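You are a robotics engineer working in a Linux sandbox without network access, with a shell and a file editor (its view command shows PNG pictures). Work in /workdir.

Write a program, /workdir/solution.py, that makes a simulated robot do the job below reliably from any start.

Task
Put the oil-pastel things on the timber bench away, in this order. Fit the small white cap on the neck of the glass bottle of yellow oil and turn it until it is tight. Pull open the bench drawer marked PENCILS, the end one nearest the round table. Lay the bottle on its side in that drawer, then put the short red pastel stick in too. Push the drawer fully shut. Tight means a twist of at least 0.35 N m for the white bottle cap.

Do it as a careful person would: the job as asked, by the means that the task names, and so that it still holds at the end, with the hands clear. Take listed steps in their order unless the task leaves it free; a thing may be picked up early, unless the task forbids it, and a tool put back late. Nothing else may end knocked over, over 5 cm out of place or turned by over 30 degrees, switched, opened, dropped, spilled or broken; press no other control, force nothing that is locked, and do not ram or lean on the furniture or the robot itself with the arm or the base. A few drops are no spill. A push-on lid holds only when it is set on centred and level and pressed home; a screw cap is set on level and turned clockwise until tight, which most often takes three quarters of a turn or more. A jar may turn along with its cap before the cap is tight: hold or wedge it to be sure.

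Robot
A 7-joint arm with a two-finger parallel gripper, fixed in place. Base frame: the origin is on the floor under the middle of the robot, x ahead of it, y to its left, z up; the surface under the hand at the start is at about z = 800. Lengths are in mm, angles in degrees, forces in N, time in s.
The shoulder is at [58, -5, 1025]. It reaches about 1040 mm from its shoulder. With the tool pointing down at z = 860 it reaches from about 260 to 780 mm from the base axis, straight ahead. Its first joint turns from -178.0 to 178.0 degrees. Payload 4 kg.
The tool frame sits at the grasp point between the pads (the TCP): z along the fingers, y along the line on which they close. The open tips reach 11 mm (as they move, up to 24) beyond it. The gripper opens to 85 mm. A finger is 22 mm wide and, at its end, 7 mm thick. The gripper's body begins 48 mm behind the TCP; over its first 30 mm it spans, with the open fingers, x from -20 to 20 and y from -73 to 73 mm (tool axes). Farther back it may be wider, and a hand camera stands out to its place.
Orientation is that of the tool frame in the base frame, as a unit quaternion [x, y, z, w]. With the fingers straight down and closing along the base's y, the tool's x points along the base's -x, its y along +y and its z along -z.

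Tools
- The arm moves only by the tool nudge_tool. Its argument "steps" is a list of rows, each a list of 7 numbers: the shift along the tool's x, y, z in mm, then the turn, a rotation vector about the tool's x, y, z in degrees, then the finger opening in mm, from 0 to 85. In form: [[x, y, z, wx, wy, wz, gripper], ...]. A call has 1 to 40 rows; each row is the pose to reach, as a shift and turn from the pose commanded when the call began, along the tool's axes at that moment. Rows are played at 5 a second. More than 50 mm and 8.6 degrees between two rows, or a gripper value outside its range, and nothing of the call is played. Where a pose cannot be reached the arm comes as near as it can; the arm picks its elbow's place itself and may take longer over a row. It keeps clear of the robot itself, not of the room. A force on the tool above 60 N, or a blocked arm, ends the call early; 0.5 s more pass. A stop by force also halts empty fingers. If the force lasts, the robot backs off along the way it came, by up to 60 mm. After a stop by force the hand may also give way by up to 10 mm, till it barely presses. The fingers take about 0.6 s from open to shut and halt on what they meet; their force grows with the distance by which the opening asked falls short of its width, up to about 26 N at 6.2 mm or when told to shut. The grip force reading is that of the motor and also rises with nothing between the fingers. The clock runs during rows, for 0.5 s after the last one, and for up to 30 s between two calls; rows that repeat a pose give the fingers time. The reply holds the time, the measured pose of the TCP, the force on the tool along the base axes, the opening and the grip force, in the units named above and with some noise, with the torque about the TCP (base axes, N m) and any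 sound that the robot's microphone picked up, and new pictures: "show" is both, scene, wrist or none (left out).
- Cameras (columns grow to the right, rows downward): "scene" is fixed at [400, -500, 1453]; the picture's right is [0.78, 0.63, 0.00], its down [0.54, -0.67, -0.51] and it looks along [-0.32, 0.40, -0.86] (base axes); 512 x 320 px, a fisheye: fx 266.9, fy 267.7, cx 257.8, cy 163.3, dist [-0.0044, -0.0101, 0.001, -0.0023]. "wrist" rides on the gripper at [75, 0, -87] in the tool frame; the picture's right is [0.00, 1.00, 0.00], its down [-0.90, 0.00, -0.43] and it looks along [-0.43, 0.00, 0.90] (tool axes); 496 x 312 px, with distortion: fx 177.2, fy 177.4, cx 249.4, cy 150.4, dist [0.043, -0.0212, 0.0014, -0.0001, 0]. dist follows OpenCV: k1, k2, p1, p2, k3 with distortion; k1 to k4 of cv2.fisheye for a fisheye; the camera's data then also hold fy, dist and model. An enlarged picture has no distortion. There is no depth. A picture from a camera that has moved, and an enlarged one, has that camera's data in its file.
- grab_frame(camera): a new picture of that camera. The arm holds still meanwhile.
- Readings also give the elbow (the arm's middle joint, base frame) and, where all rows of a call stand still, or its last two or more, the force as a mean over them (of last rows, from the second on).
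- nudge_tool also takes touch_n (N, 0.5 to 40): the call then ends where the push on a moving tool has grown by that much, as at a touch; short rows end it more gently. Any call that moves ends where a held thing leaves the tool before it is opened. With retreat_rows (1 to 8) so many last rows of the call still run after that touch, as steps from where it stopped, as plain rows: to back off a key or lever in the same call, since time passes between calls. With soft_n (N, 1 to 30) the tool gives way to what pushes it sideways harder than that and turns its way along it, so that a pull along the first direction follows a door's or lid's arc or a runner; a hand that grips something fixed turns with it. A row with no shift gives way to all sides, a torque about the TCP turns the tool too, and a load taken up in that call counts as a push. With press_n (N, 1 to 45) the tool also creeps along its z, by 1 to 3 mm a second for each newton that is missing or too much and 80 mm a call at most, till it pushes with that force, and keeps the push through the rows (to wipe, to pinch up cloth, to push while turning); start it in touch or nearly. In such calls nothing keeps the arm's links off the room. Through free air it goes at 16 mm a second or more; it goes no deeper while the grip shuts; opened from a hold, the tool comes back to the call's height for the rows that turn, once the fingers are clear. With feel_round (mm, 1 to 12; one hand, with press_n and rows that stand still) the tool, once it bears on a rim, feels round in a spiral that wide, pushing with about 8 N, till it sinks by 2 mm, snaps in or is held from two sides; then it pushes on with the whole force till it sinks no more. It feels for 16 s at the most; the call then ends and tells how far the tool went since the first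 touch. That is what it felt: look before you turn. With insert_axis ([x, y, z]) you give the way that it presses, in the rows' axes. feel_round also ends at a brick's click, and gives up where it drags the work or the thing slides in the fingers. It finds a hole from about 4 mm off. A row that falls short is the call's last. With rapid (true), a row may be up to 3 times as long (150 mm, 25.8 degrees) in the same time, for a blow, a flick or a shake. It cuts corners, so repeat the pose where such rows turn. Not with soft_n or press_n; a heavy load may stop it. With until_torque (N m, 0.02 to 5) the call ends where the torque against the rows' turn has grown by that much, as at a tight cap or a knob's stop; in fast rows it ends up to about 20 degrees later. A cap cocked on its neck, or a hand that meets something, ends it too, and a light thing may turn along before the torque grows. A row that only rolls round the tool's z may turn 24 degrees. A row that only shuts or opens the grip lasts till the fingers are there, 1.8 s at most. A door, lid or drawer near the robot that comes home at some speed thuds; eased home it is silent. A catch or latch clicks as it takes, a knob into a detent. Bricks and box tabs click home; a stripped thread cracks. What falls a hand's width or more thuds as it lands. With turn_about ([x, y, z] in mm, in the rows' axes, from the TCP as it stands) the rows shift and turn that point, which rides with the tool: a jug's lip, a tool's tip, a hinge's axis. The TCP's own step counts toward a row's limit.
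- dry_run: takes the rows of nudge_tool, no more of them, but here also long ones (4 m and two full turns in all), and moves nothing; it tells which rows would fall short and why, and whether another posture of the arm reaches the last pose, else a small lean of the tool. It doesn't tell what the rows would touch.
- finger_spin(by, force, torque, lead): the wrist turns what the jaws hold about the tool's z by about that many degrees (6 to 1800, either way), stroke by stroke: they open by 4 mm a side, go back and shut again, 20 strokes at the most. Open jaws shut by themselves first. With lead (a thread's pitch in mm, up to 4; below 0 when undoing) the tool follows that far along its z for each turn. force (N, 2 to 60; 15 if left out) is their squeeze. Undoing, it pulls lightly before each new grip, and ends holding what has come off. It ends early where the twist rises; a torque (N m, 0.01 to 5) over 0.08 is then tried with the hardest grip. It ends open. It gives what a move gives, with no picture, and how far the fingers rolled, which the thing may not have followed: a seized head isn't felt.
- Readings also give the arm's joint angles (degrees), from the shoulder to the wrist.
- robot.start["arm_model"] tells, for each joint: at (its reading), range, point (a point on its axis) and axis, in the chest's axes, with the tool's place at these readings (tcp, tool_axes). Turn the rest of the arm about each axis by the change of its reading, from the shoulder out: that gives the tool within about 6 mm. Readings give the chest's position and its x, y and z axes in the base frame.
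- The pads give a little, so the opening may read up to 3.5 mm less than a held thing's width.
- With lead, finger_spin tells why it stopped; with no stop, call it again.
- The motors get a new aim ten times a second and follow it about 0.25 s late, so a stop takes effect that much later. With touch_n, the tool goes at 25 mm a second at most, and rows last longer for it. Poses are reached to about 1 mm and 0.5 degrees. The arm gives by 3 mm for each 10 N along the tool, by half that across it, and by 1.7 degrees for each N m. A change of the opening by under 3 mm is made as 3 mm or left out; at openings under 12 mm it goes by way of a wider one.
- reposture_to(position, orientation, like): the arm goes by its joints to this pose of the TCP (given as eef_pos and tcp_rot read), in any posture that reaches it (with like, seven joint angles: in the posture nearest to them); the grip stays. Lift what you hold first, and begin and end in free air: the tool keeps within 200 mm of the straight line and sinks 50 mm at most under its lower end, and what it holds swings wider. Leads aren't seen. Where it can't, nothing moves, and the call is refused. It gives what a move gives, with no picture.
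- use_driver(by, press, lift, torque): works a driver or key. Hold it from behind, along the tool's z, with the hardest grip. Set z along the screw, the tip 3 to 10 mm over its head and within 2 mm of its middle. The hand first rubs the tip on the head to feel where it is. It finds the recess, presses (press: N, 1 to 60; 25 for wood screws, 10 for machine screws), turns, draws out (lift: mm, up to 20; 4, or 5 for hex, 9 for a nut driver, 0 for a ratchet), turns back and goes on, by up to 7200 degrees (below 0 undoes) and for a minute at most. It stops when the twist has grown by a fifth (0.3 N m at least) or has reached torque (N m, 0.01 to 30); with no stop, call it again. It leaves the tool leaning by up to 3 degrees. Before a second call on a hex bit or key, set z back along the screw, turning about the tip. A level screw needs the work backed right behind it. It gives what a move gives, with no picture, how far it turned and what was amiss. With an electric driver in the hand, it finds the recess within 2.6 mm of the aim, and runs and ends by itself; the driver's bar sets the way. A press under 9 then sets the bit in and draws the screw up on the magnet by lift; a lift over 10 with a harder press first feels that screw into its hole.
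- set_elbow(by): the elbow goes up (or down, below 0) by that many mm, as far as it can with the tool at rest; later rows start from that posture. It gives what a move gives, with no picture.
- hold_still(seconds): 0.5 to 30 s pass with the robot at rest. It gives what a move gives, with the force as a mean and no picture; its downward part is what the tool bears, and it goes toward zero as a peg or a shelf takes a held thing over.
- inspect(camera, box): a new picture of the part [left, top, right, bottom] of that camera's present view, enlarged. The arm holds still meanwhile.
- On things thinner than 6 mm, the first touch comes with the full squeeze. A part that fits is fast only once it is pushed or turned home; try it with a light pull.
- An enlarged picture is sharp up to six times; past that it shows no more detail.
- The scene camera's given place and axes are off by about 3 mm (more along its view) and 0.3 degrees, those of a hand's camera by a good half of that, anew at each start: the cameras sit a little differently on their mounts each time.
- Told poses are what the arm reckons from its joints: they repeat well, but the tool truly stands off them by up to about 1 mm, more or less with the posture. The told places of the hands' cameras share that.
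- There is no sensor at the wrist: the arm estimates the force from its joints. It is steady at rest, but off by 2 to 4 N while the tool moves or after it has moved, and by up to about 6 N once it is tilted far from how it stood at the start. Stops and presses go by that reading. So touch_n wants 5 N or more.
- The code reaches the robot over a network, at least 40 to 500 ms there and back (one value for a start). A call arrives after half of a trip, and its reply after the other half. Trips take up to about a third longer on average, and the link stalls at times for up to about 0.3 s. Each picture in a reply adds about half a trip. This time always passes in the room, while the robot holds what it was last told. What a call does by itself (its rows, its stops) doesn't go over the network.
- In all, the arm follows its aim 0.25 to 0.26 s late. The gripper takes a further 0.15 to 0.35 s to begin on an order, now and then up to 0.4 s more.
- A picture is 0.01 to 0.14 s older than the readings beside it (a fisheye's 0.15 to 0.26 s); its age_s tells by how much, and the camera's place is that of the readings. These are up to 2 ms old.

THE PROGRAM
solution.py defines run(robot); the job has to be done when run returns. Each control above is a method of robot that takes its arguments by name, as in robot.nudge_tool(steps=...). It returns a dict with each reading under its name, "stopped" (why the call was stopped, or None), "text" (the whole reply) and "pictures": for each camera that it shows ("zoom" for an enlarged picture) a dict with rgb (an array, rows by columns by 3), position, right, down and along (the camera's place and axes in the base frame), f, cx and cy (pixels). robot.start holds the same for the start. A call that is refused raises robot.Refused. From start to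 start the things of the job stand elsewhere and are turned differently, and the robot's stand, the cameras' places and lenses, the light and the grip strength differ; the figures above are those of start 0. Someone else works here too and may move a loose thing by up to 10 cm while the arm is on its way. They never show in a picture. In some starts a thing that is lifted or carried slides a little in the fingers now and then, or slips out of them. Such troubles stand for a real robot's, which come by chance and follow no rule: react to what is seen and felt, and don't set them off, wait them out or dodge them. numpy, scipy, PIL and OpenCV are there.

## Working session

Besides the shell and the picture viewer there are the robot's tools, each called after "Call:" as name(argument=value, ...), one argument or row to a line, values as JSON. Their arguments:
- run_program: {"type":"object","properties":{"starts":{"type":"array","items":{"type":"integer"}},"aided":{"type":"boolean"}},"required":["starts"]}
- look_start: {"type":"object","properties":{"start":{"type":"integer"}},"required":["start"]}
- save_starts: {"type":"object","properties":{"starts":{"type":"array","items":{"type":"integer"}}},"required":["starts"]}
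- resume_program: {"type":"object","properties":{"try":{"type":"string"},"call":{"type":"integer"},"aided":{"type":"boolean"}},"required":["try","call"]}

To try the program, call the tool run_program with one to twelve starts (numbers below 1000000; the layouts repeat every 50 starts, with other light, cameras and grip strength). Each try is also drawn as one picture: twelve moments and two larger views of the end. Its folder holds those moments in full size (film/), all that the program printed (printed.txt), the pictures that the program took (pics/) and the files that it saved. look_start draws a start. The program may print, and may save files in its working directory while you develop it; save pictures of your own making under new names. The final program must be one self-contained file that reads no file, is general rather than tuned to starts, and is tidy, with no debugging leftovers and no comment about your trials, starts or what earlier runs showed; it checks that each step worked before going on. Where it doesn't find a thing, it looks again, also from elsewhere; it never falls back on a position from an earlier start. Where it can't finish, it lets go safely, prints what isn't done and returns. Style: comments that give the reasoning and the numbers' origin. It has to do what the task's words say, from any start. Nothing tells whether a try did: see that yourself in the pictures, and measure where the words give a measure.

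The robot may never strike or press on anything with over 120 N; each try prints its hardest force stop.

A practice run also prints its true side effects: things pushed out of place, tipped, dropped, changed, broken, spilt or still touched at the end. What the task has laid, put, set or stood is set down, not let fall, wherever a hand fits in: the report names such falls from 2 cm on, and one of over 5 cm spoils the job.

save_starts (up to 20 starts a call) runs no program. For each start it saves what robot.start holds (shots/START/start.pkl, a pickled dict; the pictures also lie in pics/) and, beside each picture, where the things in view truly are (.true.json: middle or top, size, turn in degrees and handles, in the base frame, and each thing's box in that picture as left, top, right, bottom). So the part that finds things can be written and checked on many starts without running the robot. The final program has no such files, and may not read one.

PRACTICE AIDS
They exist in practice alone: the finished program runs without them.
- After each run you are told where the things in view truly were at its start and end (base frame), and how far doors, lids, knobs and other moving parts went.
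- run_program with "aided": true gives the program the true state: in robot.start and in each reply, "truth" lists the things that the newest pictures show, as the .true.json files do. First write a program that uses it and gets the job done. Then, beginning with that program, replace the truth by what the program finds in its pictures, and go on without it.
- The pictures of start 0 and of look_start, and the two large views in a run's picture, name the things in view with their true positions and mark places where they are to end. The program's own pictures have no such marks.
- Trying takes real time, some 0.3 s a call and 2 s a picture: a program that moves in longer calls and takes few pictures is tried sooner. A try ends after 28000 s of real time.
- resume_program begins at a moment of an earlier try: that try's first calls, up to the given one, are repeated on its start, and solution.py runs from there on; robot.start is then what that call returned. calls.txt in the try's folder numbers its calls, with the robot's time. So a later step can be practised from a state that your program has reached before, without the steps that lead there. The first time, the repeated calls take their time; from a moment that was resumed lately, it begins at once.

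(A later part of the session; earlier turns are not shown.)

```bash
cd /workdir/dev; cat parts/a_head.py parts/c0_thing.py; cat parts/b_plan.py
```

```text
"""Cap the oil bottle, then put it and the red pastel away in the PENCILS drawer.

Everything is found with the wrist camera, because the scene camera need not
show the bench at all.  Lengths are in mm, angles in degrees, forces in N.
Poses are 4 x 4 matrices in the base frame.
"""
import itertools
from collections import Counter, namedtuple

import cv2
import numpy as np
from scipy.spatial.transform import Rotation

# The furniture, measured in wrist pictures.  Bench frame: origin on the floor
# under the top's front corner at the round table's end (the left one for who
# faces the drawers), x into the bench, y to the left.
BENCH_Z = 800.0
BENCH_LENGTH, BENCH_DEPTH = 1700.0, 850.0
CLUTTER_X, CLUTTER_Y = 325.0, -468.0      # canvases and paints fill the top behind and right of this
DRAWER_Y = -283.0                 # middle of the end drawer, the PENCILS one
HANDLE_X, HANDLE_Z, HANDLE_WIDTH = -25.0, 690.0, 10.0
FRONT_X, FRONT_THICKNESS, FRONT_HALF_WIDTH = 13.0, 20.0, 164.0
DRAWER_HALF_WIDTH, DRAWER_FLOOR_Z, DRAWER_TOP_Z = 141.0, 638.0, 756.0

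# The things, measured likewise; heights count from their foot.
CAP_RADIUS, CAP_HEIGHT = 17.0, 22.0
BOTTLE_RADIUS, BOTTLE_HEIGHT = 29.0, 143.0
CAPPED_HEIGHT = 147.0
BOTTLE_GRIP_HEIGHT = 62.0         # about its centre of mass, so it hangs level
PASTEL_LENGTH, PASTEL_WIDTH = 64.0, 12.0

UP = np.array([0.0, 0.0, 1.0])


class Stuck(Exception):
    """A step can't be finished."""


class Slipped(Exception):
    """What was carried has left the fingers, or turned in them."""


# ---------------------------------------------------------------- geometry

def unit(vector):
    return vector / np.linalg.norm(vector, axis=-1, keepdims=True)


def level(heading):
    """The horizontal unit vector with that heading."""
    angle = np.radians(heading)
    return np.array([np.cos(angle), np.sin(angle), 0.0])


def heading_of(vector):
    return np.degrees(np.arctan2(vector[1], vector[0]))


def wrapped(angle, period=360.0):
    return (angle + period / 2) % period - period / 2


def at_height(point, z):
    return np.array([point[0], point[1], z], float)


def apart(a, b):
    """Horizontal distance."""
    return np.hypot(a[0] - b[0], a[1] - b[1])


def turn(axis, angle):
    return Rotation.from_euler(axis, angle, degrees=True).as_matrix()


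def make_pose(position, rotation):
    pose = np.eye(4)
    pose[:3, :3], pose[:3, 3] = rotation, position
    return pose


def tool_pose(position, heading, pitch, roll=0.0):
    """The fingers point along heading, pitch below the horizontal.  Without
    roll they close horizontally and the camera rides on top."""
    z = level(heading) * np.cos(np.radians(pitch)) - UP * np.sin(np.radians(pitch))
    y = level(heading - 90)
    return make_pose(position, np.column_stack([np.cross(y, z), y, z]) @ turn("z", roll))


def heading_and_pitch(pose):
    """Of a tool pose without roll; the pitch in whole degrees."""
    heading = heading_of(pose[:3, 1]) + 90
    return heading, round(np.degrees(np.arctan2(-pose[2, 2], pose[:3, 2] @ level(heading))))


def placed(pose, position):
    return make_pose(position, pose[:3, :3])


def shifted(pose, offset):
    return placed(pose, pose[:3, 3] + offset)


def raised_to(pose, z):
    return placed(pose, at_height(pose[:3, 3], z))


def backed(pose, distance):
    return shifted(pose, -distance * pose[:3, 2])


def rolled(pose, angle):
    return make_pose(pose[:3, 3], pose[:3, :3] @ turn("z", angle))


def to_base(frame, points):
    return np.asarray(points, float) @ frame[:3, :3].T + frame[:3, 3]


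def to_local(frame, points):
    return (np.asarray(points, float) - frame[:3, 3]) @ frame[:3, :3]


# Obstacles are functions that give each point's distance from them.

def box(frame, low, high):
    middle, half = np.add(high, low) / 2, np.subtract(high, low) / 2

    def distance(points):
        beyond = np.abs(to_local(frame, points) - middle) - half
        return np.linalg.norm(np.maximum(beyond, 0), axis=-1) + np.minimum(beyond.max(axis=-1), 0)
    return distance


def rod(start, end, radius):
    start, span = np.asarray(start, float), np.subtract(end, start)

    def distance(points):
        part = np.clip((points - start) @ span / (span @ span), 0, 1)
        return np.linalg.norm(points - start - part[..., None] * span, axis=-1) - radius
    return distance


def distance_from(obstacles, points):
    return np.min([obstacle(points) for obstacle in obstacles], axis=0)


# ---------------------------------------------------------------- seeing

CAMERA_IN_TOOL = np.array([75.0, 0.0, -87.0])


class Thing(namedtuple("Thing", "name middle heading lying capped inverted", defaults=(0.0, False, False, False))):
    """A loose thing; the heading of one that lies is that from its foot to its top."""

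    @property
    def radius(self):
        return {"cap": CAP_RADIUS, "bottle": BOTTLE_RADIUS, "pastel": PASTEL_WIDTH / 2}[self.name]

    @property
    def length(self):
        bottle = CAPPED_HEIGHT if self.capped else BOTTLE_HEIGHT
        return {"cap": CAP_HEIGHT, "bottle": bottle, "pastel": PASTEL_LENGTH}[self.name]

    @property
    def floor(self):
        """The height of what it rests on."""
        return self.middle[2] - (self.radius if self.lying else self.length / 2)

    @property
    def on_top(self):
        """On the bench, not in the drawer."""
        return self.middle[2] > BENCH_Z

    @property
    def fallen(self):
        """On the bench, but not on its foot."""
        return self.on_top and self.name != "pastel" and (self.lying or self.inverted)

    @property
    def footprint(self):
        return max(self.length / 2, self.radius) if self.lying else self.radius

    def ends(self):
        """The ends of a rod of the thing's radius that about covers it."""
        half = max(self.length / 2 - self.radius / 2, 1) * (level(self.heading) if self.lying else UP)
        return self.middle - half, self.middle + half

    def resting_on(self, floor):
        return self._replace(middle=self.middle + (floor - self.floor) * UP)

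    def shift_by(self, shifts):
        """Its middles and headings after rows of x, y and a third number: how far
        it rises if it stands, and how far its end swings if it lies."""
        return (self.middle + shifts * (1, 1, not self.lying),
                self.heading + np.degrees(shifts[..., 2] / self.footprint) * self.lying)

    def shifted(self, shift):
        middle, heading = self.shift_by(shift)
        return self._replace(middle=middle, heading=heading)

    def turn_to(self, other):
        if not self.lying:
            return 0.0
        return wrapped(other.heading - self.heading, 360 if self.name == "bottle" else 180)

    def change_to(self, other):
        """How far it has moved at the most, to lie as the other does."""
        if (other.lying, other.inverted) != (self.lying, self.inverted):
            return np.inf
        return np.linalg.norm(other.middle - self.middle) + np.radians(abs(self.turn_to(other))) * self.footprint

    def carry_along(self, pose, other):
        """A pose that is to the other as the given one is to this."""
        rotation = turn("z", self.turn_to(other))
        return make_pose(other.middle + rotation @ (pose[:3, 3] - self.middle), rotation @ pose[:3, :3])


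# ---------------------------------------------------------------- planning

# The robot's own stand, measured in pictures.  The arm doesn't avoid it by
# itself, and the plate is as high as the drawer.
PLATE = box(np.eye(4), (-88, -132, 700), (162, 215, 740))
STAND = [PLATE,
         rod((0, 0, 0), (0, 0, 700), 75),                 # pedestal
         rod((-55, 165, 740), (-55, 165, 1500), 25),      # camera mast
         rod((-50, 165, 1545), (-10, 150, 1545), 65)]     # its head

WRIST_BEHIND_TCP = 309.5          # from robot.start["arm_model"]
WRIST_REACH = (255.0, 727.0)      # from the shoulder, with the elbow 4+ deg off its ends

# Spheres that cover the hand, but for the finger tips, which are meant to come
# close to things: x, y, z in the tool frame, radius, and y's share of the opening.
HAND = np.array([(0, 0, -250, 48, 0), (0, 0, -200, 46, 0), (0, 0, -155, 44, 0), (0, 0, -112, 42, 0),
                 (0, 0, -76, 30, 0), (80, 0, -98, 22, 0), (55, 0, -120, 20, 0)]      # .. camera, bracket
                + [(x, side * y, z, radius, side * share) for side in (-1, 1) for x, y, z, radius, share in
                   ((56, 28, -160, 26, 0), (0, 41, -72, 22, 0.125), (0, 18, -40, 17, 0.425), (0, 4, -10, 12, 0.5))])

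# A chain of poses joined by straight moves, and the fingers' widest opening on it.
Plan = namedtuple("Plan", "poses opening cost note", defaults=(0.0, None))


def chains_of(plans):
    """The plans' poses as one array; each chain rests at its end until all are equally long."""
    length = max(2, *(len(plan.poses) for plan in plans))
    return np.array([plan.poses + plan.poses[-1:] * (length - len(plan.poses)) for plan in plans])


class Planner:
    """The arm's kinematics, and the choice of a way and a posture for a move."""

    def __init__(self, start):
        model = start["arm_model"]
        chest = make_pose(start["chest position"], np.array(start["chest axes"]).T)
        self.zero = np.array(model["at"])
        self.low, self.high = np.array(model["range"], float).T
        self.points = to_base(chest, model["point"])
        self.axes = unit(np.array(model["axis"]) @ chest[:3, :3].T)
        self.tool = chest @ make_pose(model["tcp"], np.array(model["tool_axes"]).T)
        self.shoulder = at_height(self.points[0], self.points[1][2])
        self.column = rod(at_height(self.shoulder, 740), self.shoulder, 65)

    def forward(self, joints):
        """Tool poses, and the joints' points and axes, for many postures at once."""
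        angles = np.radians(joints - self.zero)[..., None, None]
        moved = np.tile(np.eye(4), (len(joints), 1, 1))
        points, axes = np.empty((2, len(joints), 7, 3))
        for j, (point, axis) in enumerate(zip(self.points, self.axes)):
            rotation = moved[:, :3, :3]
            points[:, j], axes[:, j] = rotation @ point + moved[:, :3, 3], rotation @ axis
            skew = np.cross(np.eye(3), axis)
            rotation = rotation @ (np.eye(3) + np.sin(angles[:, j]) * skew
                                   + (1 - np.cos(angles[:, j])) * (skew @ skew))
            moved[:, :3, :3], moved[:, :3, 3] = rotation, points[:, j] - rotation @ point
        return moved @ self.tool, points, axes

    def solve(self, targets, joints, rounds):
        """Least-motion inverse kinematics, which is how the arm itself follows
        rows.  Gives the joints and the error left (1 degree counts as 5 mm)."""
        lever = 300.0
        for left in range(rounds, -1, -1):
            poses, points, axes = self.forward(joints)
            twist = Rotation.from_matrix(targets[:, :3, :3] @ poses[:, :3, :3].transpose(0, 2, 1))
            error = np.hstack([targets[:, :3, 3] - poses[:, :3, 3], lever * twist.as_rotvec()])
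            if left == 0 or np.abs(error).max() < 0.3:
                return joints, np.linalg.norm(error, axis=1)
            rates = np.concatenate([np.cross(axes, poses[:, None, :3, 3] - points), lever * axes], axis=2)
            damped = rates.transpose(0, 2, 1) @ rates + 100 * np.eye(6)
            step = np.degrees(rates @ np.linalg.solve(damped, error[..., None]))[..., 0]
            joints = joints + step * np.minimum(1, 25 / (np.abs(step).max(axis=1, keepdims=True) + 1e-9))

    def hand_clearance(self, poses, obstacles, opening):
        local = HAND[:, :3] + np.multiply.outer(opening, np.outer(HAND[:, 4], (0, 1, 0)))
        centres = local @ np.swapaxes(poses[..., :3, :3], -1, -2) + poses[..., None, :3, 3]
        return (distance_from(obstacles + STAND + [self.column], centres) - HAND[:, 3]).min(axis=-1)

    def clearance(self, joints, obstacles, opening):
        """The least gap that the arm leaves.  Its links, some 45 mm in radius,
        count as thicker because their place is only predicted."""
        poses, points, _ = self.forward(joints)
        shoulder, elbow, wrist = points[:, 1, None], points[:, 3, None], points[:, 5, None]
        upper = shoulder + np.linspace(0.3, 1, 8)[:, None] * (elbow - shoulder)
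        fore = elbow + np.linspace(0.2, 1, 5)[:, None] * (wrist - elbow)
        links = distance_from(obstacles + STAND, np.concatenate([upper, fore], axis=1)).min(axis=1)
        links = np.minimum(links, self.column(fore).min(axis=1))
        return np.minimum(links - 72, self.hand_clearance(poses, obstacles, opening))

    def joint_room(self, joints):
        return np.minimum(joints - self.low, self.high - joints).min(axis=-1)

    def within_reach(self, poses):
        wrists = poses[..., :3, 3] - WRIST_BEHIND_TCP * poses[..., :3, 2]
        reach = np.linalg.norm(wrists - self.shoulder, axis=-1)
        return (reach > WRIST_REACH[0]) & (reach < WRIST_REACH[1])

    def sift(self, plans, obstacles):
        """The plans, cheapest first, that pass a quick test of their single poses, the arm's links aside."""
        if not plans:
            return []
        poses, openings = chains_of(plans), np.array([[plan.opening] for plan in plans])
        fit = self.within_reach(poses) & (self.hand_clearance(poses, obstacles, openings) > 4)
        return sorted(itertools.compress(plans, fit.all(axis=1)), key=lambda plan: plan.cost)

    def postures(self, targets):
        """Postures for each pose: seven places of the elbow, the wrist bent either way."""
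        swings = np.tile([0.0, -15, 15, -32, 32, -50, 50], len(targets))
        owner = np.repeat(np.arange(len(targets)), 7)
        wrists = targets[owner, :3, 3] - WRIST_BEHIND_TCP * targets[owner, :3, 2] - self.shoulder
        seeds = np.tile([0.0, 45, 0, 80, 0, 60, 0], (len(owner), 1))
        seeds[:, 0], seeds[:, 2] = heading_of(wrists.T) + swings, 2 * swings
        joints, error = self.solve(targets[owner], seeds, 40)
        flipped = joints * [1, 1, 1, 1, 1, -1, 1] + [0, 0, 0, 0, 180, 0, 180]
        joints = wrapped(np.vstack([joints, flipped]))
        good = (np.tile(error, 2) < 1) & (self.joint_room(joints) > 3)
        return joints[good], np.tile(owner, 2)[good]

    def choose(self, plans, obstacles, now):
        """The best of some plans and the posture to begin it in, or None.

        Each plan is played through from each posture, and is rated by the least
        room that it leaves to obstacles and to the joints' ends.
        """
        plans = self.sift(plans, obstacles)
        for first in range(0, min(len(plans), 800), 100):
            batch = plans[first:first + 100]
            chains = chains_of(batch)
            openings, costs = np.array([(plan.opening, plan.cost) for plan in batch]).T
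            starts, owner = self.postures(chains[:, 0])
            room = self.play(chains[owner], starts, obstacles, openings[owner])
            if (room > 0).any():
                effort = 0.02 * np.abs(starts - now).max(axis=1) + 0.04 * np.abs(starts[:, 2])
                best = np.argmax(np.where(room > 0, room - effort - costs[owner], -np.inf))
                return batch[owner[best]], starts[best]
        return None

    def play(self, chains, joints, obstacles, openings):
        """The least room along each chain, up to 25; 0 where it can't be followed."""
        room, joints = np.full(len(chains), 25.0), joints.copy()
        for leg in range(chains.shape[1] - 1):
            begin, end = chains[:, leg], chains[:, leg + 1]
            shift = end[:, :3, 3] - begin[:, :3, 3]
            twist = Rotation.from_matrix(end[:, :3, :3] @ begin[:, :3, :3].transpose(0, 2, 1)).as_rotvec()
            steps = 1 + int(max(np.linalg.norm(shift, axis=1).max(initial=0) / 35,
                                np.degrees(np.linalg.norm(twist, axis=1).max(initial=0)) / 12))
            for part in np.linspace(0, 1, steps + 1)[1:]:
                live = np.flatnonzero(room > 0)
                if not len(live):
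                    return room
                targets = begin[live]
                targets[:, :3, 3] += part * shift[live]
                targets[:, :3, :3] = Rotation.from_rotvec(part * twist[live]).as_matrix() @ targets[:, :3, :3]
                reached, error = self.solve(targets, joints[live], 4)
                here = np.minimum(self.clearance(reached, obstacles, openings[live]) - 3,
                                  2 * (self.joint_room(reached) - 5))
                # A leap of the joints means a singular posture on the way.
                smooth = (error < 2) & (np.abs(reached - joints[live]).max(axis=1) < 35)
                room[live], joints[live] = np.where(smooth, np.minimum(room[live], here), 0), reached
        return room

    def route(self, now, goal, obstacles, opening):
        """Postures to pass from now to goal: straight if that is clear, else by one more."""
        need = min(15, self.clearance(np.array([now, goal]), obstacles, opening).min() - 3)

        def clear(a, b):
            steps = np.linspace(a, b, 2 + int(np.abs(b - a).max() / 4))
            return self.clearance(steps, obstacles, opening).min() >= need
        if clear(now, goal):
            return [goal]
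        random = np.random.default_rng(0)
        spread = random.normal(size=(600, 7)) * random.uniform(5, 50, size=(600, 1))
        vias = np.clip((now + goal) / 2 + spread, self.low + 8, self.high - 8)
        vias = vias[self.clearance(vias, obstacles, opening) > need + 10]
        for via in sorted(vias, key=lambda q: np.linalg.norm(q - now) + np.linalg.norm(q - goal)):
            if clear(now, via) and clear(via, goal):
                return [via, goal]
        raise Stuck("the arm has no clear way")


# ---------------------------------------------------------------- moving

class Hand:
    """The robot's calls, in terms of base-frame poses."""

    def __init__(self, robot):
        self.robot = robot
        self.planner = Planner(robot.start)
        self.reading = robot.start
        self.opening = 85.0
        self.trail = []               # while something is carried: the poses since it was taken

    @property
    def pose(self):
        return make_pose(self.reading["eef_pos"], Rotation.from_quat(self.reading["tcp_rot"]).as_matrix())

    @property
    def position(self):
        return np.array(self.reading["eef_pos"])

    @property
    def joints(self):
        return np.array(self.reading["joint angles"])

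    @property
    def width(self):
        return self.reading["grip_width"]

    def play(self, rows, **options):
        """Play rows of shift and turn; tells whether they ran to their end."""
        steps = [[*map(float, row), float(self.opening)] for row in rows]
        width = self.width
        self.reading = self.robot.nudge_tool(steps=steps, **options)
        if self.trail and (self.width < width - 5 or "left the tool" in str(self.reading["stopped"])):
            raise Slipped()
        return not self.reading["stopped"]

    def row_to(self, target):
        relative = np.linalg.inv(self.pose) @ target
        return np.r_[relative[:3, 3], Rotation.from_matrix(relative[:3, :3]).as_rotvec(degrees=True)]

    def move(self, target, speed=200.0, spin=40.0, **options):
        """Go straight to a pose, easing in and out; speeds are the peaks, per second."""
        whole = self.row_to(target)
        # Rows come 5 a second; a cosine ramp peaks at pi / 2 times its mean speed.
        count = 1 + int(5 * np.pi / 2 * max(np.linalg.norm(whole[:3]) / speed, np.linalg.norm(whole[3:]) / spin))
        if count > 40:
            half_turn = Rotation.from_rotvec(whole[3:] / 2, degrees=True).as_matrix()
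            halfway = self.pose @ make_pose(whole[:3] / 2, half_turn)
            return self.move(halfway, speed, spin, **options) and self.move(target, speed, spin, **options)
        return self.play(np.outer((1 - np.cos(np.pi * np.arange(1, count + 1) / count)) / 2, whole), **options)

    def go(self, *targets, within=4.0, **options):
        """Moves through free air, which have to arrive.  A move ends some 1 mm off,
        differently each time, and more after a push; then it is made again."""
        for target in targets:
            for _ in range(4):
                # An arm that sags under a new load may pass for blocked, so it goes on once more, by touch.
                if not self.move(target, **options) and not self.move(target, 60, touch_n=15):
                    raise Slipped() if self.trail else Stuck("the arm was stopped on its way")
                miss = np.linalg.norm(self.position - target[:3, 3])
                if miss < within:
                    break
            if miss > 12:
                raise Stuck("the arm didn't get where it was sent")
            if self.trail:
                self.trail.append(target)

    def settle(self, target):
        self.go(target, within=0.9)

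    def press(self, force, rows=6):
        self.play(np.zeros((rows, 6)), press_n=force)

    def turn_step(self, angle, shift=(0, 0, 0), rows=5, **options):
        """Roll a little with the fingers pointing down, and shift early on the way.
        Gives the horizontal force on the hand, x and y, and the torque against the roll."""
        parts = np.arange(1, rows + 1) / rows
        self.play(np.hstack([np.outer(np.minimum(1, 2 * parts), shift @ self.pose[:3, :3]),
                             np.outer(parts, (0, 0, angle))]), **options)
        return np.r_[self.reading["force"][:2], self.reading["moment"][2]]

    def twist(self, angle, speed, **options):
        """Roll about the fingers, clockwise as seen from behind them."""
        count = int(np.ceil(5 * abs(angle) / speed))
        return self.play(np.outer(np.arange(1, count + 1) / count, [0, 0, 0, 0, 0, angle]), **options)

    def feel(self, target, force=6.0, speed=20.0):
        """Creep toward a pose; tells whether something was touched on the way."""
        whole = self.row_to(target)
        count = min(40, 1 + int(5 * np.linalg.norm(whole[:3]) / speed))
        return not self.play(np.outer(np.arange(1, count + 1) / count, whole), touch_n=force)

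    def grip(self, opening):
        """Open or shut the fingers and wait for them; gives their width."""
        self.opening, self.trail = opening, []
        self.play(np.zeros((3, 6)))
        return self.width

    def travel(self, goal, obstacles):
        """Go by the joints to a posture."""
        for posture in self.planner.route(self.joints, goal, obstacles, self.opening):
            self.reposture(posture)

    def reposture(self, goal, splits=4):
        """The robot picks another, unchecked way when the tool would stray far
        from the straight line or sink, so such moves are made in halves."""
        if np.abs(goal - self.joints).max() < 1:
            return
        poses = self.planner.forward(np.linspace(self.joints, goal, 15))[0]
        path = poses[:, :3, 3]
        strays = np.linalg.norm(path - np.linspace(path[0], path[-1], 15), axis=1).max() > 140
        sinks = path[:, 2].min() < min(path[0, 2], path[-1, 2]) - 35
        if not (strays or sinks) or not splits:
            try:
                self.reading = self.robot.reposture_to(
                    position=path[-1].tolist(), like=goal.tolist(),
                    orientation=Rotation.from_matrix(poses[-1, :3, :3]).as_quat().tolist())
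            except self.robot.Refused:
                if not splits:
                    raise Stuck("the arm found no way to its next posture")
            else:
                if self.reading["stopped"]:
                    raise Stuck("the arm was stopped on its way")
                return
        self.reposture((self.joints + goal) / 2, splits - 1)
        self.reposture(goal, splits - 1)
```

```bash
cd /workdir/dev; sed -n 1,400p parts/d_job.py
```

```text
# ---------------------------------------------------------------- the job

HOVER_Z = 1020.0                  # the finger tips pass 40 mm over the bottle
CAP_CARRY_Z = 995.0               # the held cap's rim passes 25 mm over the neck
BOTTLE_CARRY_Z = 896.0            # its foot swings 30 mm over the bench as it is tipped
NEAREST_SPOT = 480.0              # from the shoulder
LOW_GRIP_HEIGHT = 38.0            # held so low, the open bottle can't be tripped by its foot rubbing on the bench
LIFTING_REACH = 900.0             # at 990 the shoulder is too weak for the full bottle, so it is drawn in as it rises
UPRIGHT_REACH = {"bottle": 660.0, "cap": 700.0, "pastel": 700.0}      # with the hand upright over it
PULL = (190.0, 300.0)             # less leaves no room for bottle and hand; the runners end at 340
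HALFWAY = 100.0                   # from here on the hand may stand steeply over the handle
HANDLE_OPENING = 36.0
FINGER_TIP, FINGER_HALF_WIDTH = 24.0, 11.0
STANDOFF = {"cap": 70.0, "pastel": 70.0, "bottle": 100.0}
# Points of the bench frame to look at, and from how far round to the side.
VIEWPOINTS = [(250, -280, 0), (420, -230, 25), (160, -480, -25), (130, -130, -40), (300, -300, 50)]

# Nothing but friction keeps the bottle from turning along with its cap: the
# wrist torque shows 0.0116 N m for each newton on its foot, 4 of them its own.
# So 44 N on the cap hold it up to 0.55 N m, and beyond that it slips, which
# spares the thread.  The pads can't pass that much on; the palm can.
TIGHT = 0.35
RUN_DOWN_PRESS, TIGHTEN_PRESS = 10.0, 44.0
RUN_DOWN_TURN = 270.0             # the cap seats about 245 degrees after it is set on
PALM = 49.0                       # behind the TCP
NECK_PLAY = 1.5                   # how far off the neck's axis the cap still goes on


def pinch_pose(thing, heading, pitch, roll=0.0):
    """A grasp of a low thing: the lowest corner of the shut fingers ends
    2.5 mm over what the thing lies on, beside the thing's middle."""
    sin, cos = np.sin(np.radians(pitch)), np.cos(np.radians(pitch))
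    position = at_height(thing.middle, thing.floor + 2.5 + FINGER_TIP * sin + FINGER_HALF_WIDTH * cos)
    return tool_pose(position - FINGER_HALF_WIDTH * cos * level(heading), heading, pitch, roll)


class Job:
    def __init__(self, robot):
        self.hand = Hand(robot)
        self.planner = self.hand.planner
        self.eyes = Eyes(self.hand)
        self.bench = None             # the bench frame, once it is found
        self.things = {}              # where each was last seen
        self.pulled = 0.0             # how far the drawer is out
        self.capped = False
        self.setbacks = 0             # tries at the present step that didn't work
        self.moves = Counter()        # how often each thing was moved to make way for that step
        self.random = np.random.default_rng(0)

    # ---- what is where

    @property
    def inward(self):
        """The heading in which the drawer shuts."""
        return heading_of(self.bench[:3, 0])

    def reach(self, point):
        return apart(point, self.planner.shoulder)

    def bearing(self, point):
        return heading_of(point - self.planner.shoulder)

    def handle(self, pulled):
        return to_base(self.bench, (HANDLE_X - pulled, DRAWER_Y, HANDLE_Z))

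    def drawer_parts(self, pulled):
        frame = self.bench @ make_pose((-pulled, DRAWER_Y, 0), np.eye(3))
        inner, low = FRONT_X + FRONT_THICKNESS, DRAWER_FLOOR_Z - 10
        return [box(frame, (FRONT_X, -FRONT_HALF_WIDTH, low), (inner, FRONT_HALF_WIDTH, DRAWER_TOP_Z)),
                box(frame, (inner, -DRAWER_HALF_WIDTH - 14, low), (400, -DRAWER_HALF_WIDTH, 745)),
                box(frame, (inner, DRAWER_HALF_WIDTH, low), (400, DRAWER_HALF_WIDTH + 14, 745))]

    def obstacles(self, but=None, drawer=True):
        """The furniture, and all loose things but the one that is handled."""
        found = [box(self.bench, (0, -BENCH_LENGTH, 0), (BENCH_DEPTH, 0, BENCH_Z)),
                 box(self.bench, (CLUTTER_X, -BENCH_LENGTH, 0), (BENCH_DEPTH, CLUTTER_Y, 820)),      # canvases
                 box(self.bench, (530, -BENCH_LENGTH, 0), (BENCH_DEPTH, -460, 880)),     # boards
                 box(self.bench, (480, -BENCH_LENGTH, 0), (BENCH_DEPTH, -950, 1080)),    # paint bottles
                 box(self.bench, (-100, 230, 0), (2000, 2000, 900))]                     # chairs, round table
        if drawer and self.pulled > 0:
            found += self.drawer_parts(self.pulled)
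        for name, thing in self.things.items():
            if name != but and (drawer or thing.on_top):
                found.append(rod(*thing.ends(), thing.radius + (8 if name == "bottle" else 0)))
        return found

    def travel(self, posture):
        """Change posture high over the bench, where it doesn't matter what was moved on it."""
        if self.bench is None:
            below = box(np.eye(4), (-2000, -2000, 0), (2000, 2000, 900))
            obstacles = [below]
        else:
            obstacles = self.obstacles() + [box(self.bench, (0, -BENCH_LENGTH, 0), (BENCH_DEPTH, 0, 975))]
        self.hand.travel(posture, obstacles)

    def hover(self, pose, z=HOVER_Z):
        """A pose high over another, drawn toward the robot as far as the arm needs."""
        pose = raised_to(pose, max(z, pose[2, 3]))
        wrist = backed(pose, WRIST_BEHIND_TCP)[:3, 3] - self.planner.shoulder
        excess = np.hypot(*wrist[:2]) - np.sqrt(max((WRIST_REACH[1] - 25) ** 2 - wrist[2] ** 2, 0))
        return shifted(pose, -max(excess, 0) * level(heading_of(wrist)))

    def way_in(self, grasp, standoff):
        near = backed(grasp, standoff)
        return [self.hover(near), near, grasp]

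    def way_out(self, pose, standoff):
        return self.way_in(pose, standoff)[::-1]

    def choose(self, plans, but=None, drawer=True):
        """The more setbacks there were, the less it keeps to the same plan."""
        plans = [plan._replace(cost=plan.cost + self.random.uniform(0, 5 * self.setbacks)) for plan in plans]
        return self.planner.choose(plans, self.obstacles(but, drawer), self.hand.joints)

    def repeat(self, step):
        """Try a step until it tells that it is done."""
        self.setbacks, self.moves = 0, Counter()
        for _ in range(15):
            try:
                if step():
                    return
            except Slipped:
                self.let_go()
        raise Stuck("a step kept going wrong")

    # ---- looking

    def find_bench(self):
        """Look round from above, since the robot may stand at any side of the corner;
        then check the edges from over the top, where nothing but the ground lies beyond them."""
        views = []
        side = 1 if self.bearing(self.hand.position) > 0 else -1
        # True edges mostly score 0.6 to 0.8, but only 0.4 with the top in shade and the soil in the sun.
        for bearings, height, enough in (((60, 0, -60), 1200, 0.5), ((-90, -30, 30, 90), 1280, 0.4),
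                                         ((120, 45, -45, -120), 1130, 0.28)):
            for bearing in side * np.array(bearings):
                position = at_height(self.planner.shoulder + 460 * level(bearing), height)
                choice = self.planner.choose([Plan([tool_pose(position, bearing, 56)], 85.0)], [], self.hand.joints)
                if choice:
                    self.travel(choice[1])
                    views.append(self.eyes.view())
            self.bench = rough_bench(views)
            if self.bench is not None:
                self.bench, _ = fit_bench(views, self.bench)
                for x, y, swing in VIEWPOINTS[0], VIEWPOINTS[3]:
                    if self.look_from_above(to_base(self.bench, (x, y, BENCH_Z)), swing):
                        bench, score = fit_bench([self.eyes.view()], self.bench)
                        if score > enough:
                            self.bench = bench
                            return
            self.bench = None
        raise Stuck("the bench wasn't found")

    def look_from_above(self, target, side, height=480.0):
        """Put the camera over the near side of a point, with that point well above the fingers in its picture."""
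        plans = []
        for slant, swing in itertools.product((20, 28, 36, 44, 12), (0, -15, 15)):
            heading = self.bearing(target) + side + swing
            # The camera looks 25.5 degrees under the fingers' line; the point is to lie 14 over its axis.
            pose = tool_pose(np.zeros(3), heading, 90 - slant + 14 - 25.5)
            camera = target + height * (UP - np.tan(np.radians(slant)) * level(heading))
            pose = placed(pose, camera - pose[:3, :3] @ CAMERA_IN_TOOL)
            plans.append(Plan([pose], 85.0, 0.3 * abs(slant - 20) + 0.2 * abs(swing)))
        choice = self.choose(plans)
        if choice:
            self.travel(choice[1])
        return bool(choice)

    def guesses(self, name):
        """How and where a thing may lie.  One that slipped may have fallen over, or into the drawer."""
        usual = Thing(name, np.zeros(3), lying=name == "pastel", capped=self.capped)
        top = to_base(self.bench, [(x, y, BENCH_Z) for x in range(4, 640, 4) for y in range(-800, -3, 4)
                                   if x < CLUTTER_X + 20 or y > CLUTTER_Y - 20])
        found = [(usual.resting_on(BENCH_Z), top)]
        if self.pulled > 0:
            lying = usual._replace(lying=True)
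            found.append((lying.resting_on(DRAWER_FLOOR_Z), self.drawer_spots(lying.radius, 60)))
            if not usual.lying:
                found.append((lying.resting_on(BENCH_Z), top[::3]))
        return found

    def need(self, *names):
        """Search for those of the things whose place isn't known: from one
        viewpoint after another, first in whole pictures, then part by part."""
        viewpoints = list(VIEWPOINTS)
        if self.pulled > 0:
            viewpoints.insert(1, (-self.pulled / 2, DRAWER_Y, 0))
        for enlarged, (x, y, side) in itertools.product((False, True), viewpoints):
            target = to_base(self.bench, (x, y, BENCH_Z))
            if set(names) - set(self.things) and self.look_from_above(target, side):
                for centre in disc(target, 150, 150) if enlarged else [target]:
                    view = self.eyes.zoom(centre, 250) if enlarged else self.eyes.view()
                    for name in sorted(set(names) - set(self.things)):
                        thing = self.eyes.find(view, self.guesses(name))
                        if thing:
                            self.things[name] = thing
        if set(names) - set(self.things):
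            raise Stuck("not found: " + ", ".join(sorted(set(names) - set(self.things))))

    def look_again(self, name, supposed):
        """See a thing anew from where the hand is; gives how far it is from where it was supposed."""
        seen = self.eyes.find_again(self.things.pop(name))
        if seen is None:
            return np.inf
        self.things[name] = seen
        return supposed.change_to(seen)

    # ---- picking up and setting down

    def pick(self, name, choice, width):
        """Play a plan's first three poses and take hold of the thing.

        It is looked at again on the way, since someone may have moved it.  Gives it
        as it lay, or None, with the hand back up, if that didn't work.  From then on
        its place counts as unknown, so that it is searched for should it slip.
        """
        plan, posture = choice
        high, near, grasp = plan.poses[:3]
        planned = self.things[name]
        self.travel(posture)
        self.hand.grip(plan.opening)
        if self.look_again(name, planned) > 25:
            self.setbacks += name not in self.things
            return None
        near = planned.carry_along(near, self.things[name])
        self.hand.go(near)
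        if self.look_again(name, planned) < 30:
            grasp = planned.carry_along(grasp, self.things[name])
            near = backed(grasp, STANDOFF[name])
            self.hand.go(near, backed(grasp, 0.55 * STANDOFF[name]), speed=100)
            if self.look_again(name, self.things[name]) < 8 and not self.hand.feel(grasp, speed=25):
                self.hand.settle(grasp)
                if abs(self.hand.grip(0) - width) < 5:
                    self.hand.trail = [self.hand.pose]
                    return self.things.pop(name)
                self.hand.grip(plan.opening)
        self.hand.go(near, high)
        self.setbacks += 1
        return None

    def set_down(self, pose, opening):
        """Lower what is held until it bears, also if it slid in the fingers, and let go.
        A touch that comes early may be a flicker of the force reading, and is tried again, firmer."""
        for force in (6, 12):
            if not self.hand.feel(shifted(pose, -45 * UP), force, speed=12):
                raise Stuck("nothing was felt under the held thing")
            if self.hand.position[2] < pose[2, 3] + 5:
                break
        self.hand.grip(opening)

    def let_go(self):
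        """Take what is still carried back the way it came and set it down; then clear off."""
        trail = self.hand.trail
        opening = min(85, self.hand.width + 26)
        if trail and self.hand.grip(0) > 5:       # the fingers take a moment to shut on nothing
            self.hand.go(*trail[:0:-1], speed=120, within=8)
            if self.hand.width > 5:
                self.set_down(trail[0], opening)
        self.hand.grip(opening)
        self.hand.go(*self.way_out(self.hand.pose, 40)[1:], speed=120)

    def well_placed(self, thing):
        """Within the upright hand's reach, and off the bench's edges."""
        x, y, _ = to_local(self.bench, thing.middle)
        return NEAREST_SPOT - 40 < self.reach(thing.middle) < UPRIGHT_REACH[thing.name] and x > 40 and y < -40

    def free_spots(self, name):
        """Some places on the bench, with their costs, that the upright hand reaches: away
        from the edges and the other things, and not in the hand's way to those."""
        grid = [(x, y, BENCH_Z) for x in range(50, 460, 15) for y in range(-640, -49, 15) if x < 260 or y > -400]
        spots = to_base(self.bench, grid)
        reach = np.linalg.norm((spots - self.planner.shoulder)[:, :2], axis=1)
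        way = np.linalg.norm(spots - at_height(self.things[name].middle, BENCH_Z), axis=1)
        fit = (reach > NEAREST_SPOT) & (reach < UPRIGHT_REACH[name] - 12) & (way > 25 + 50 * self.moves[name])
        costs = (0.04 * np.abs(reach - 585) + 0.015 * way
                 + 0.12 * np.maximum(0, 100 - np.abs(grid)[:, :2].min(axis=1)))
        for other in self.things.values():
            if other.name != name and other.on_top:
                foot = at_height(other.middle, BENCH_Z)
                gap = np.linalg.norm(spots - foot, axis=1)
                fit &= gap > 95
                costs += 0.1 * np.maximum(0, 170 - gap)
                if name == "bottle" and other.name == "cap" and self.reach(foot) > UPRIGHT_REACH["cap"]:
                    costs += 0.15 * np.maximum(0, 200 - rod(at_height(self.planner.shoulder, BENCH_Z), foot, 0)(spots))
        chosen = []
        while fit.any() and len(chosen) < 10:
            best = np.argmin(np.where(fit, costs, np.inf))
            chosen.append((costs[best], spots[best]))
            fit &= np.linalg.norm(spots - spots[best], axis=1) > 40
        return chosen

    def moving_plans(self, name):
        """A thing is carried just over the bench, and higher only where something lies between."""
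        thing = self.things[name]
        foot = at_height(thing.middle, BENCH_Z)
        others = [other for other in self.things.values() if other.name != name and other.on_top]
        drag = max(0, self.reach(foot) - LIFTING_REACH) if name == "bottle" else 0
        plans, grasps = [], self.grasps(name, LOW_GRIP_HEIGHT)
        for cost, spot in self.free_spots(name):
            track = rod(foot, spot, thing.footprint + 12)
            crossed = {other.name for other in others if track(at_height(other.middle, BENCH_Z)) < other.footprint}
            if crossed and drag > 0:
                continue
            lift = 36.0 if crossed else 14.0
            for grasp, swing in itertools.product(grasps, (0, -30, 30)):
                begin = grasp.poses[0]
                change = wrapped(self.bearing(spot) - self.bearing(foot)) + swing
                rotation = turn("z", change)
                moved = thing._replace(middle=at_height(spot, thing.middle[2]), heading=thing.heading + change)
                end = make_pose(spot + rotation @ (begin[:3, 3] - foot), rotation @ begin[:3, :3])
                way_in, way_out = self.way_in(begin, STANDOFF[name]), self.way_out(end, STANDOFF[name])
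                lifted, over = shifted(begin, lift * UP + drag * unit(spot - foot)), shifted(end, lift * UP)
                arch = way_in[1::-1] + way_out[:0:-1] if "bottle" in crossed else []
                total = cost + grasp.cost + 0.05 * abs(swing) + 0.5 * lift + 5 * len(arch)
                plans.append(Plan([*way_in, lifted, *arch, over, *way_out], grasp.opening, total, (grasp.note, moved)))
        return plans

    def move_on_bench(self, choice):
        """Play a plan whose note holds a thing's width and the thing as it is to end; tells whether it was taken."""
        plan = choice[0]
        width, moved = plan.note
        if not self.pick(moved.name, choice, width):
            return False
        begin, lifted, *way, end, back, high = plan.poses[2:]
        self.hand.go(shifted(self.hand.pose, (lifted - begin)[:3, 3]), speed=60, within=8)
        self.hand.go(*way, speed=110, spin=25, within=8)
        self.set_down(end, plan.opening)
        self.things[moved.name] = moved
        self.hand.go(back, speed=120)
        self.hand.go(high)
        return True

    def rearrange(self, name):
        """Move a thing to a better place.  Where there is no way, or that hasn't helped, another may be in the way."""
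        wanted = self.things[name]
        done = self.moves if self.well_placed(wanted) else {**self.moves, name: 0}
        on_top = [thing for thing in self.things.values() if thing.on_top]
        on_top.sort(key=lambda thing: (done.get(thing.name, 0), apart(thing.middle, wanted.middle)))
        for thing in on_top:
            choice = self.choose(self.moving_plans(thing.name), but=thing.name)
            if choice:
                self.moves[thing.name] += self.move_on_bench(choice)
                return
        raise Stuck(f"the {name} is out of reach")

    def grasps(self, name, height=BOTTLE_GRIP_HEIGHT):
        """Ways to take a thing, each a plan of one pose with the width of a good hold.
        A standing bottle is taken at that height over its foot."""
        thing = self.things[name]
        bearing = self.bearing(thing.middle)
        found = []
        if name == "bottle" and thing.lying:
            middle = thing.middle + (BOTTLE_GRIP_HEIGHT - thing.length / 2) * level(thing.heading)
            for lean in (0, 15, -15, 29, -29, 45, -45):
                pose = backed(tool_pose(middle, thing.heading, 90 + lean), 3)
                found.append(Plan([pose], 85.0, 0.1 * abs(lean), 2 * BOTTLE_RADIUS))
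        elif name == "bottle":
            # From the side, so that a quarter turn lays it down with the hand above it.
            for pitch, swing in itertools.product((15, 22, 29), range(-75, 76, 15)):
                middle = at_height(thing.middle, thing.floor + height)
                pose = backed(tool_pose(middle, bearing + swing, pitch), 3)
                found.append(Plan([pose], 85.0, 0.06 * abs(swing) + 0.2 * abs(pitch - 22), 2 * BOTTLE_RADIUS))
        elif not thing.lying:
            for pitch, swing in itertools.product((80, 70, 60, 50, 40, 30), range(-90, 91, 30)):
                found.append(Plan([pinch_pose(thing, bearing + swing, pitch)], 60.0,
                                  0.15 * (90 - pitch) + 0.03 * abs(swing), 2 * CAP_RADIUS))
        else:
            for pitch, quarter in itertools.product((80, 70, 60, 50, 40, 32, 25, 20), (0, 90, 180, 270)):
                by_ends = quarter % 180 > 0
                width = thing.length if by_ends else 2 * thing.radius
                # Fingers that close on a slim thing turn it straight; a stout one would stick by its corners.
                slim = name == "pastel" and not by_ends
                for skew in (0, -15, 15, -30, 30, -45, 45) if slim else (0, -8, 8):
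                    heading = thing.heading + quarter + skew
                    swing = abs(wrapped(heading - bearing))
                    if swing < 100:
                        cost = 0.15 * (90 - pitch) + 0.02 * swing + 0.25 * abs(skew) + 6 * by_ends
                        opening = min(85.0, width + 30 + 0.8 * abs(skew))
                        found.append(Plan([pinch_pose(thing, heading, pitch)], opening, cost, width))
        return self.planner.sift(found, self.obstacles(name))

    # ---- step 1: the cap

    def capping_plans(self):
        cap, bottle = self.things["cap"], self.things["bottle"]
        plans = []
        for roll, more in itertools.product(range(-180, 180, 20), (0, -60, -120)):
            grasp = pinch_pose(cap, self.bearing(cap.middle), 90, roll)
            over = placed(rolled(grasp, more), at_height(bottle.middle, CAP_CARRY_Z))
            poses = self.way_in(grasp, STANDOFF["cap"]) + [backed(grasp, 40), self.hover(grasp, CAP_CARRY_Z), over]
            for stroke in (180, 300):
                turns = [rolled(over, stroke * part / 3) for part in (1, 2, 3)]
                plans.append(Plan(poses + turns, 60.0, 0.02 * abs(more) + 0.04 * (300 - stroke), stroke))
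        return plans

    def righting_plans(self):
        """Ways to move a fallen cap and tip it away from the hand, by 75 degrees; it topples the rest of a
        quarter turn.  That lays an inverted cap on its side, and the same once more stands it up."""
```

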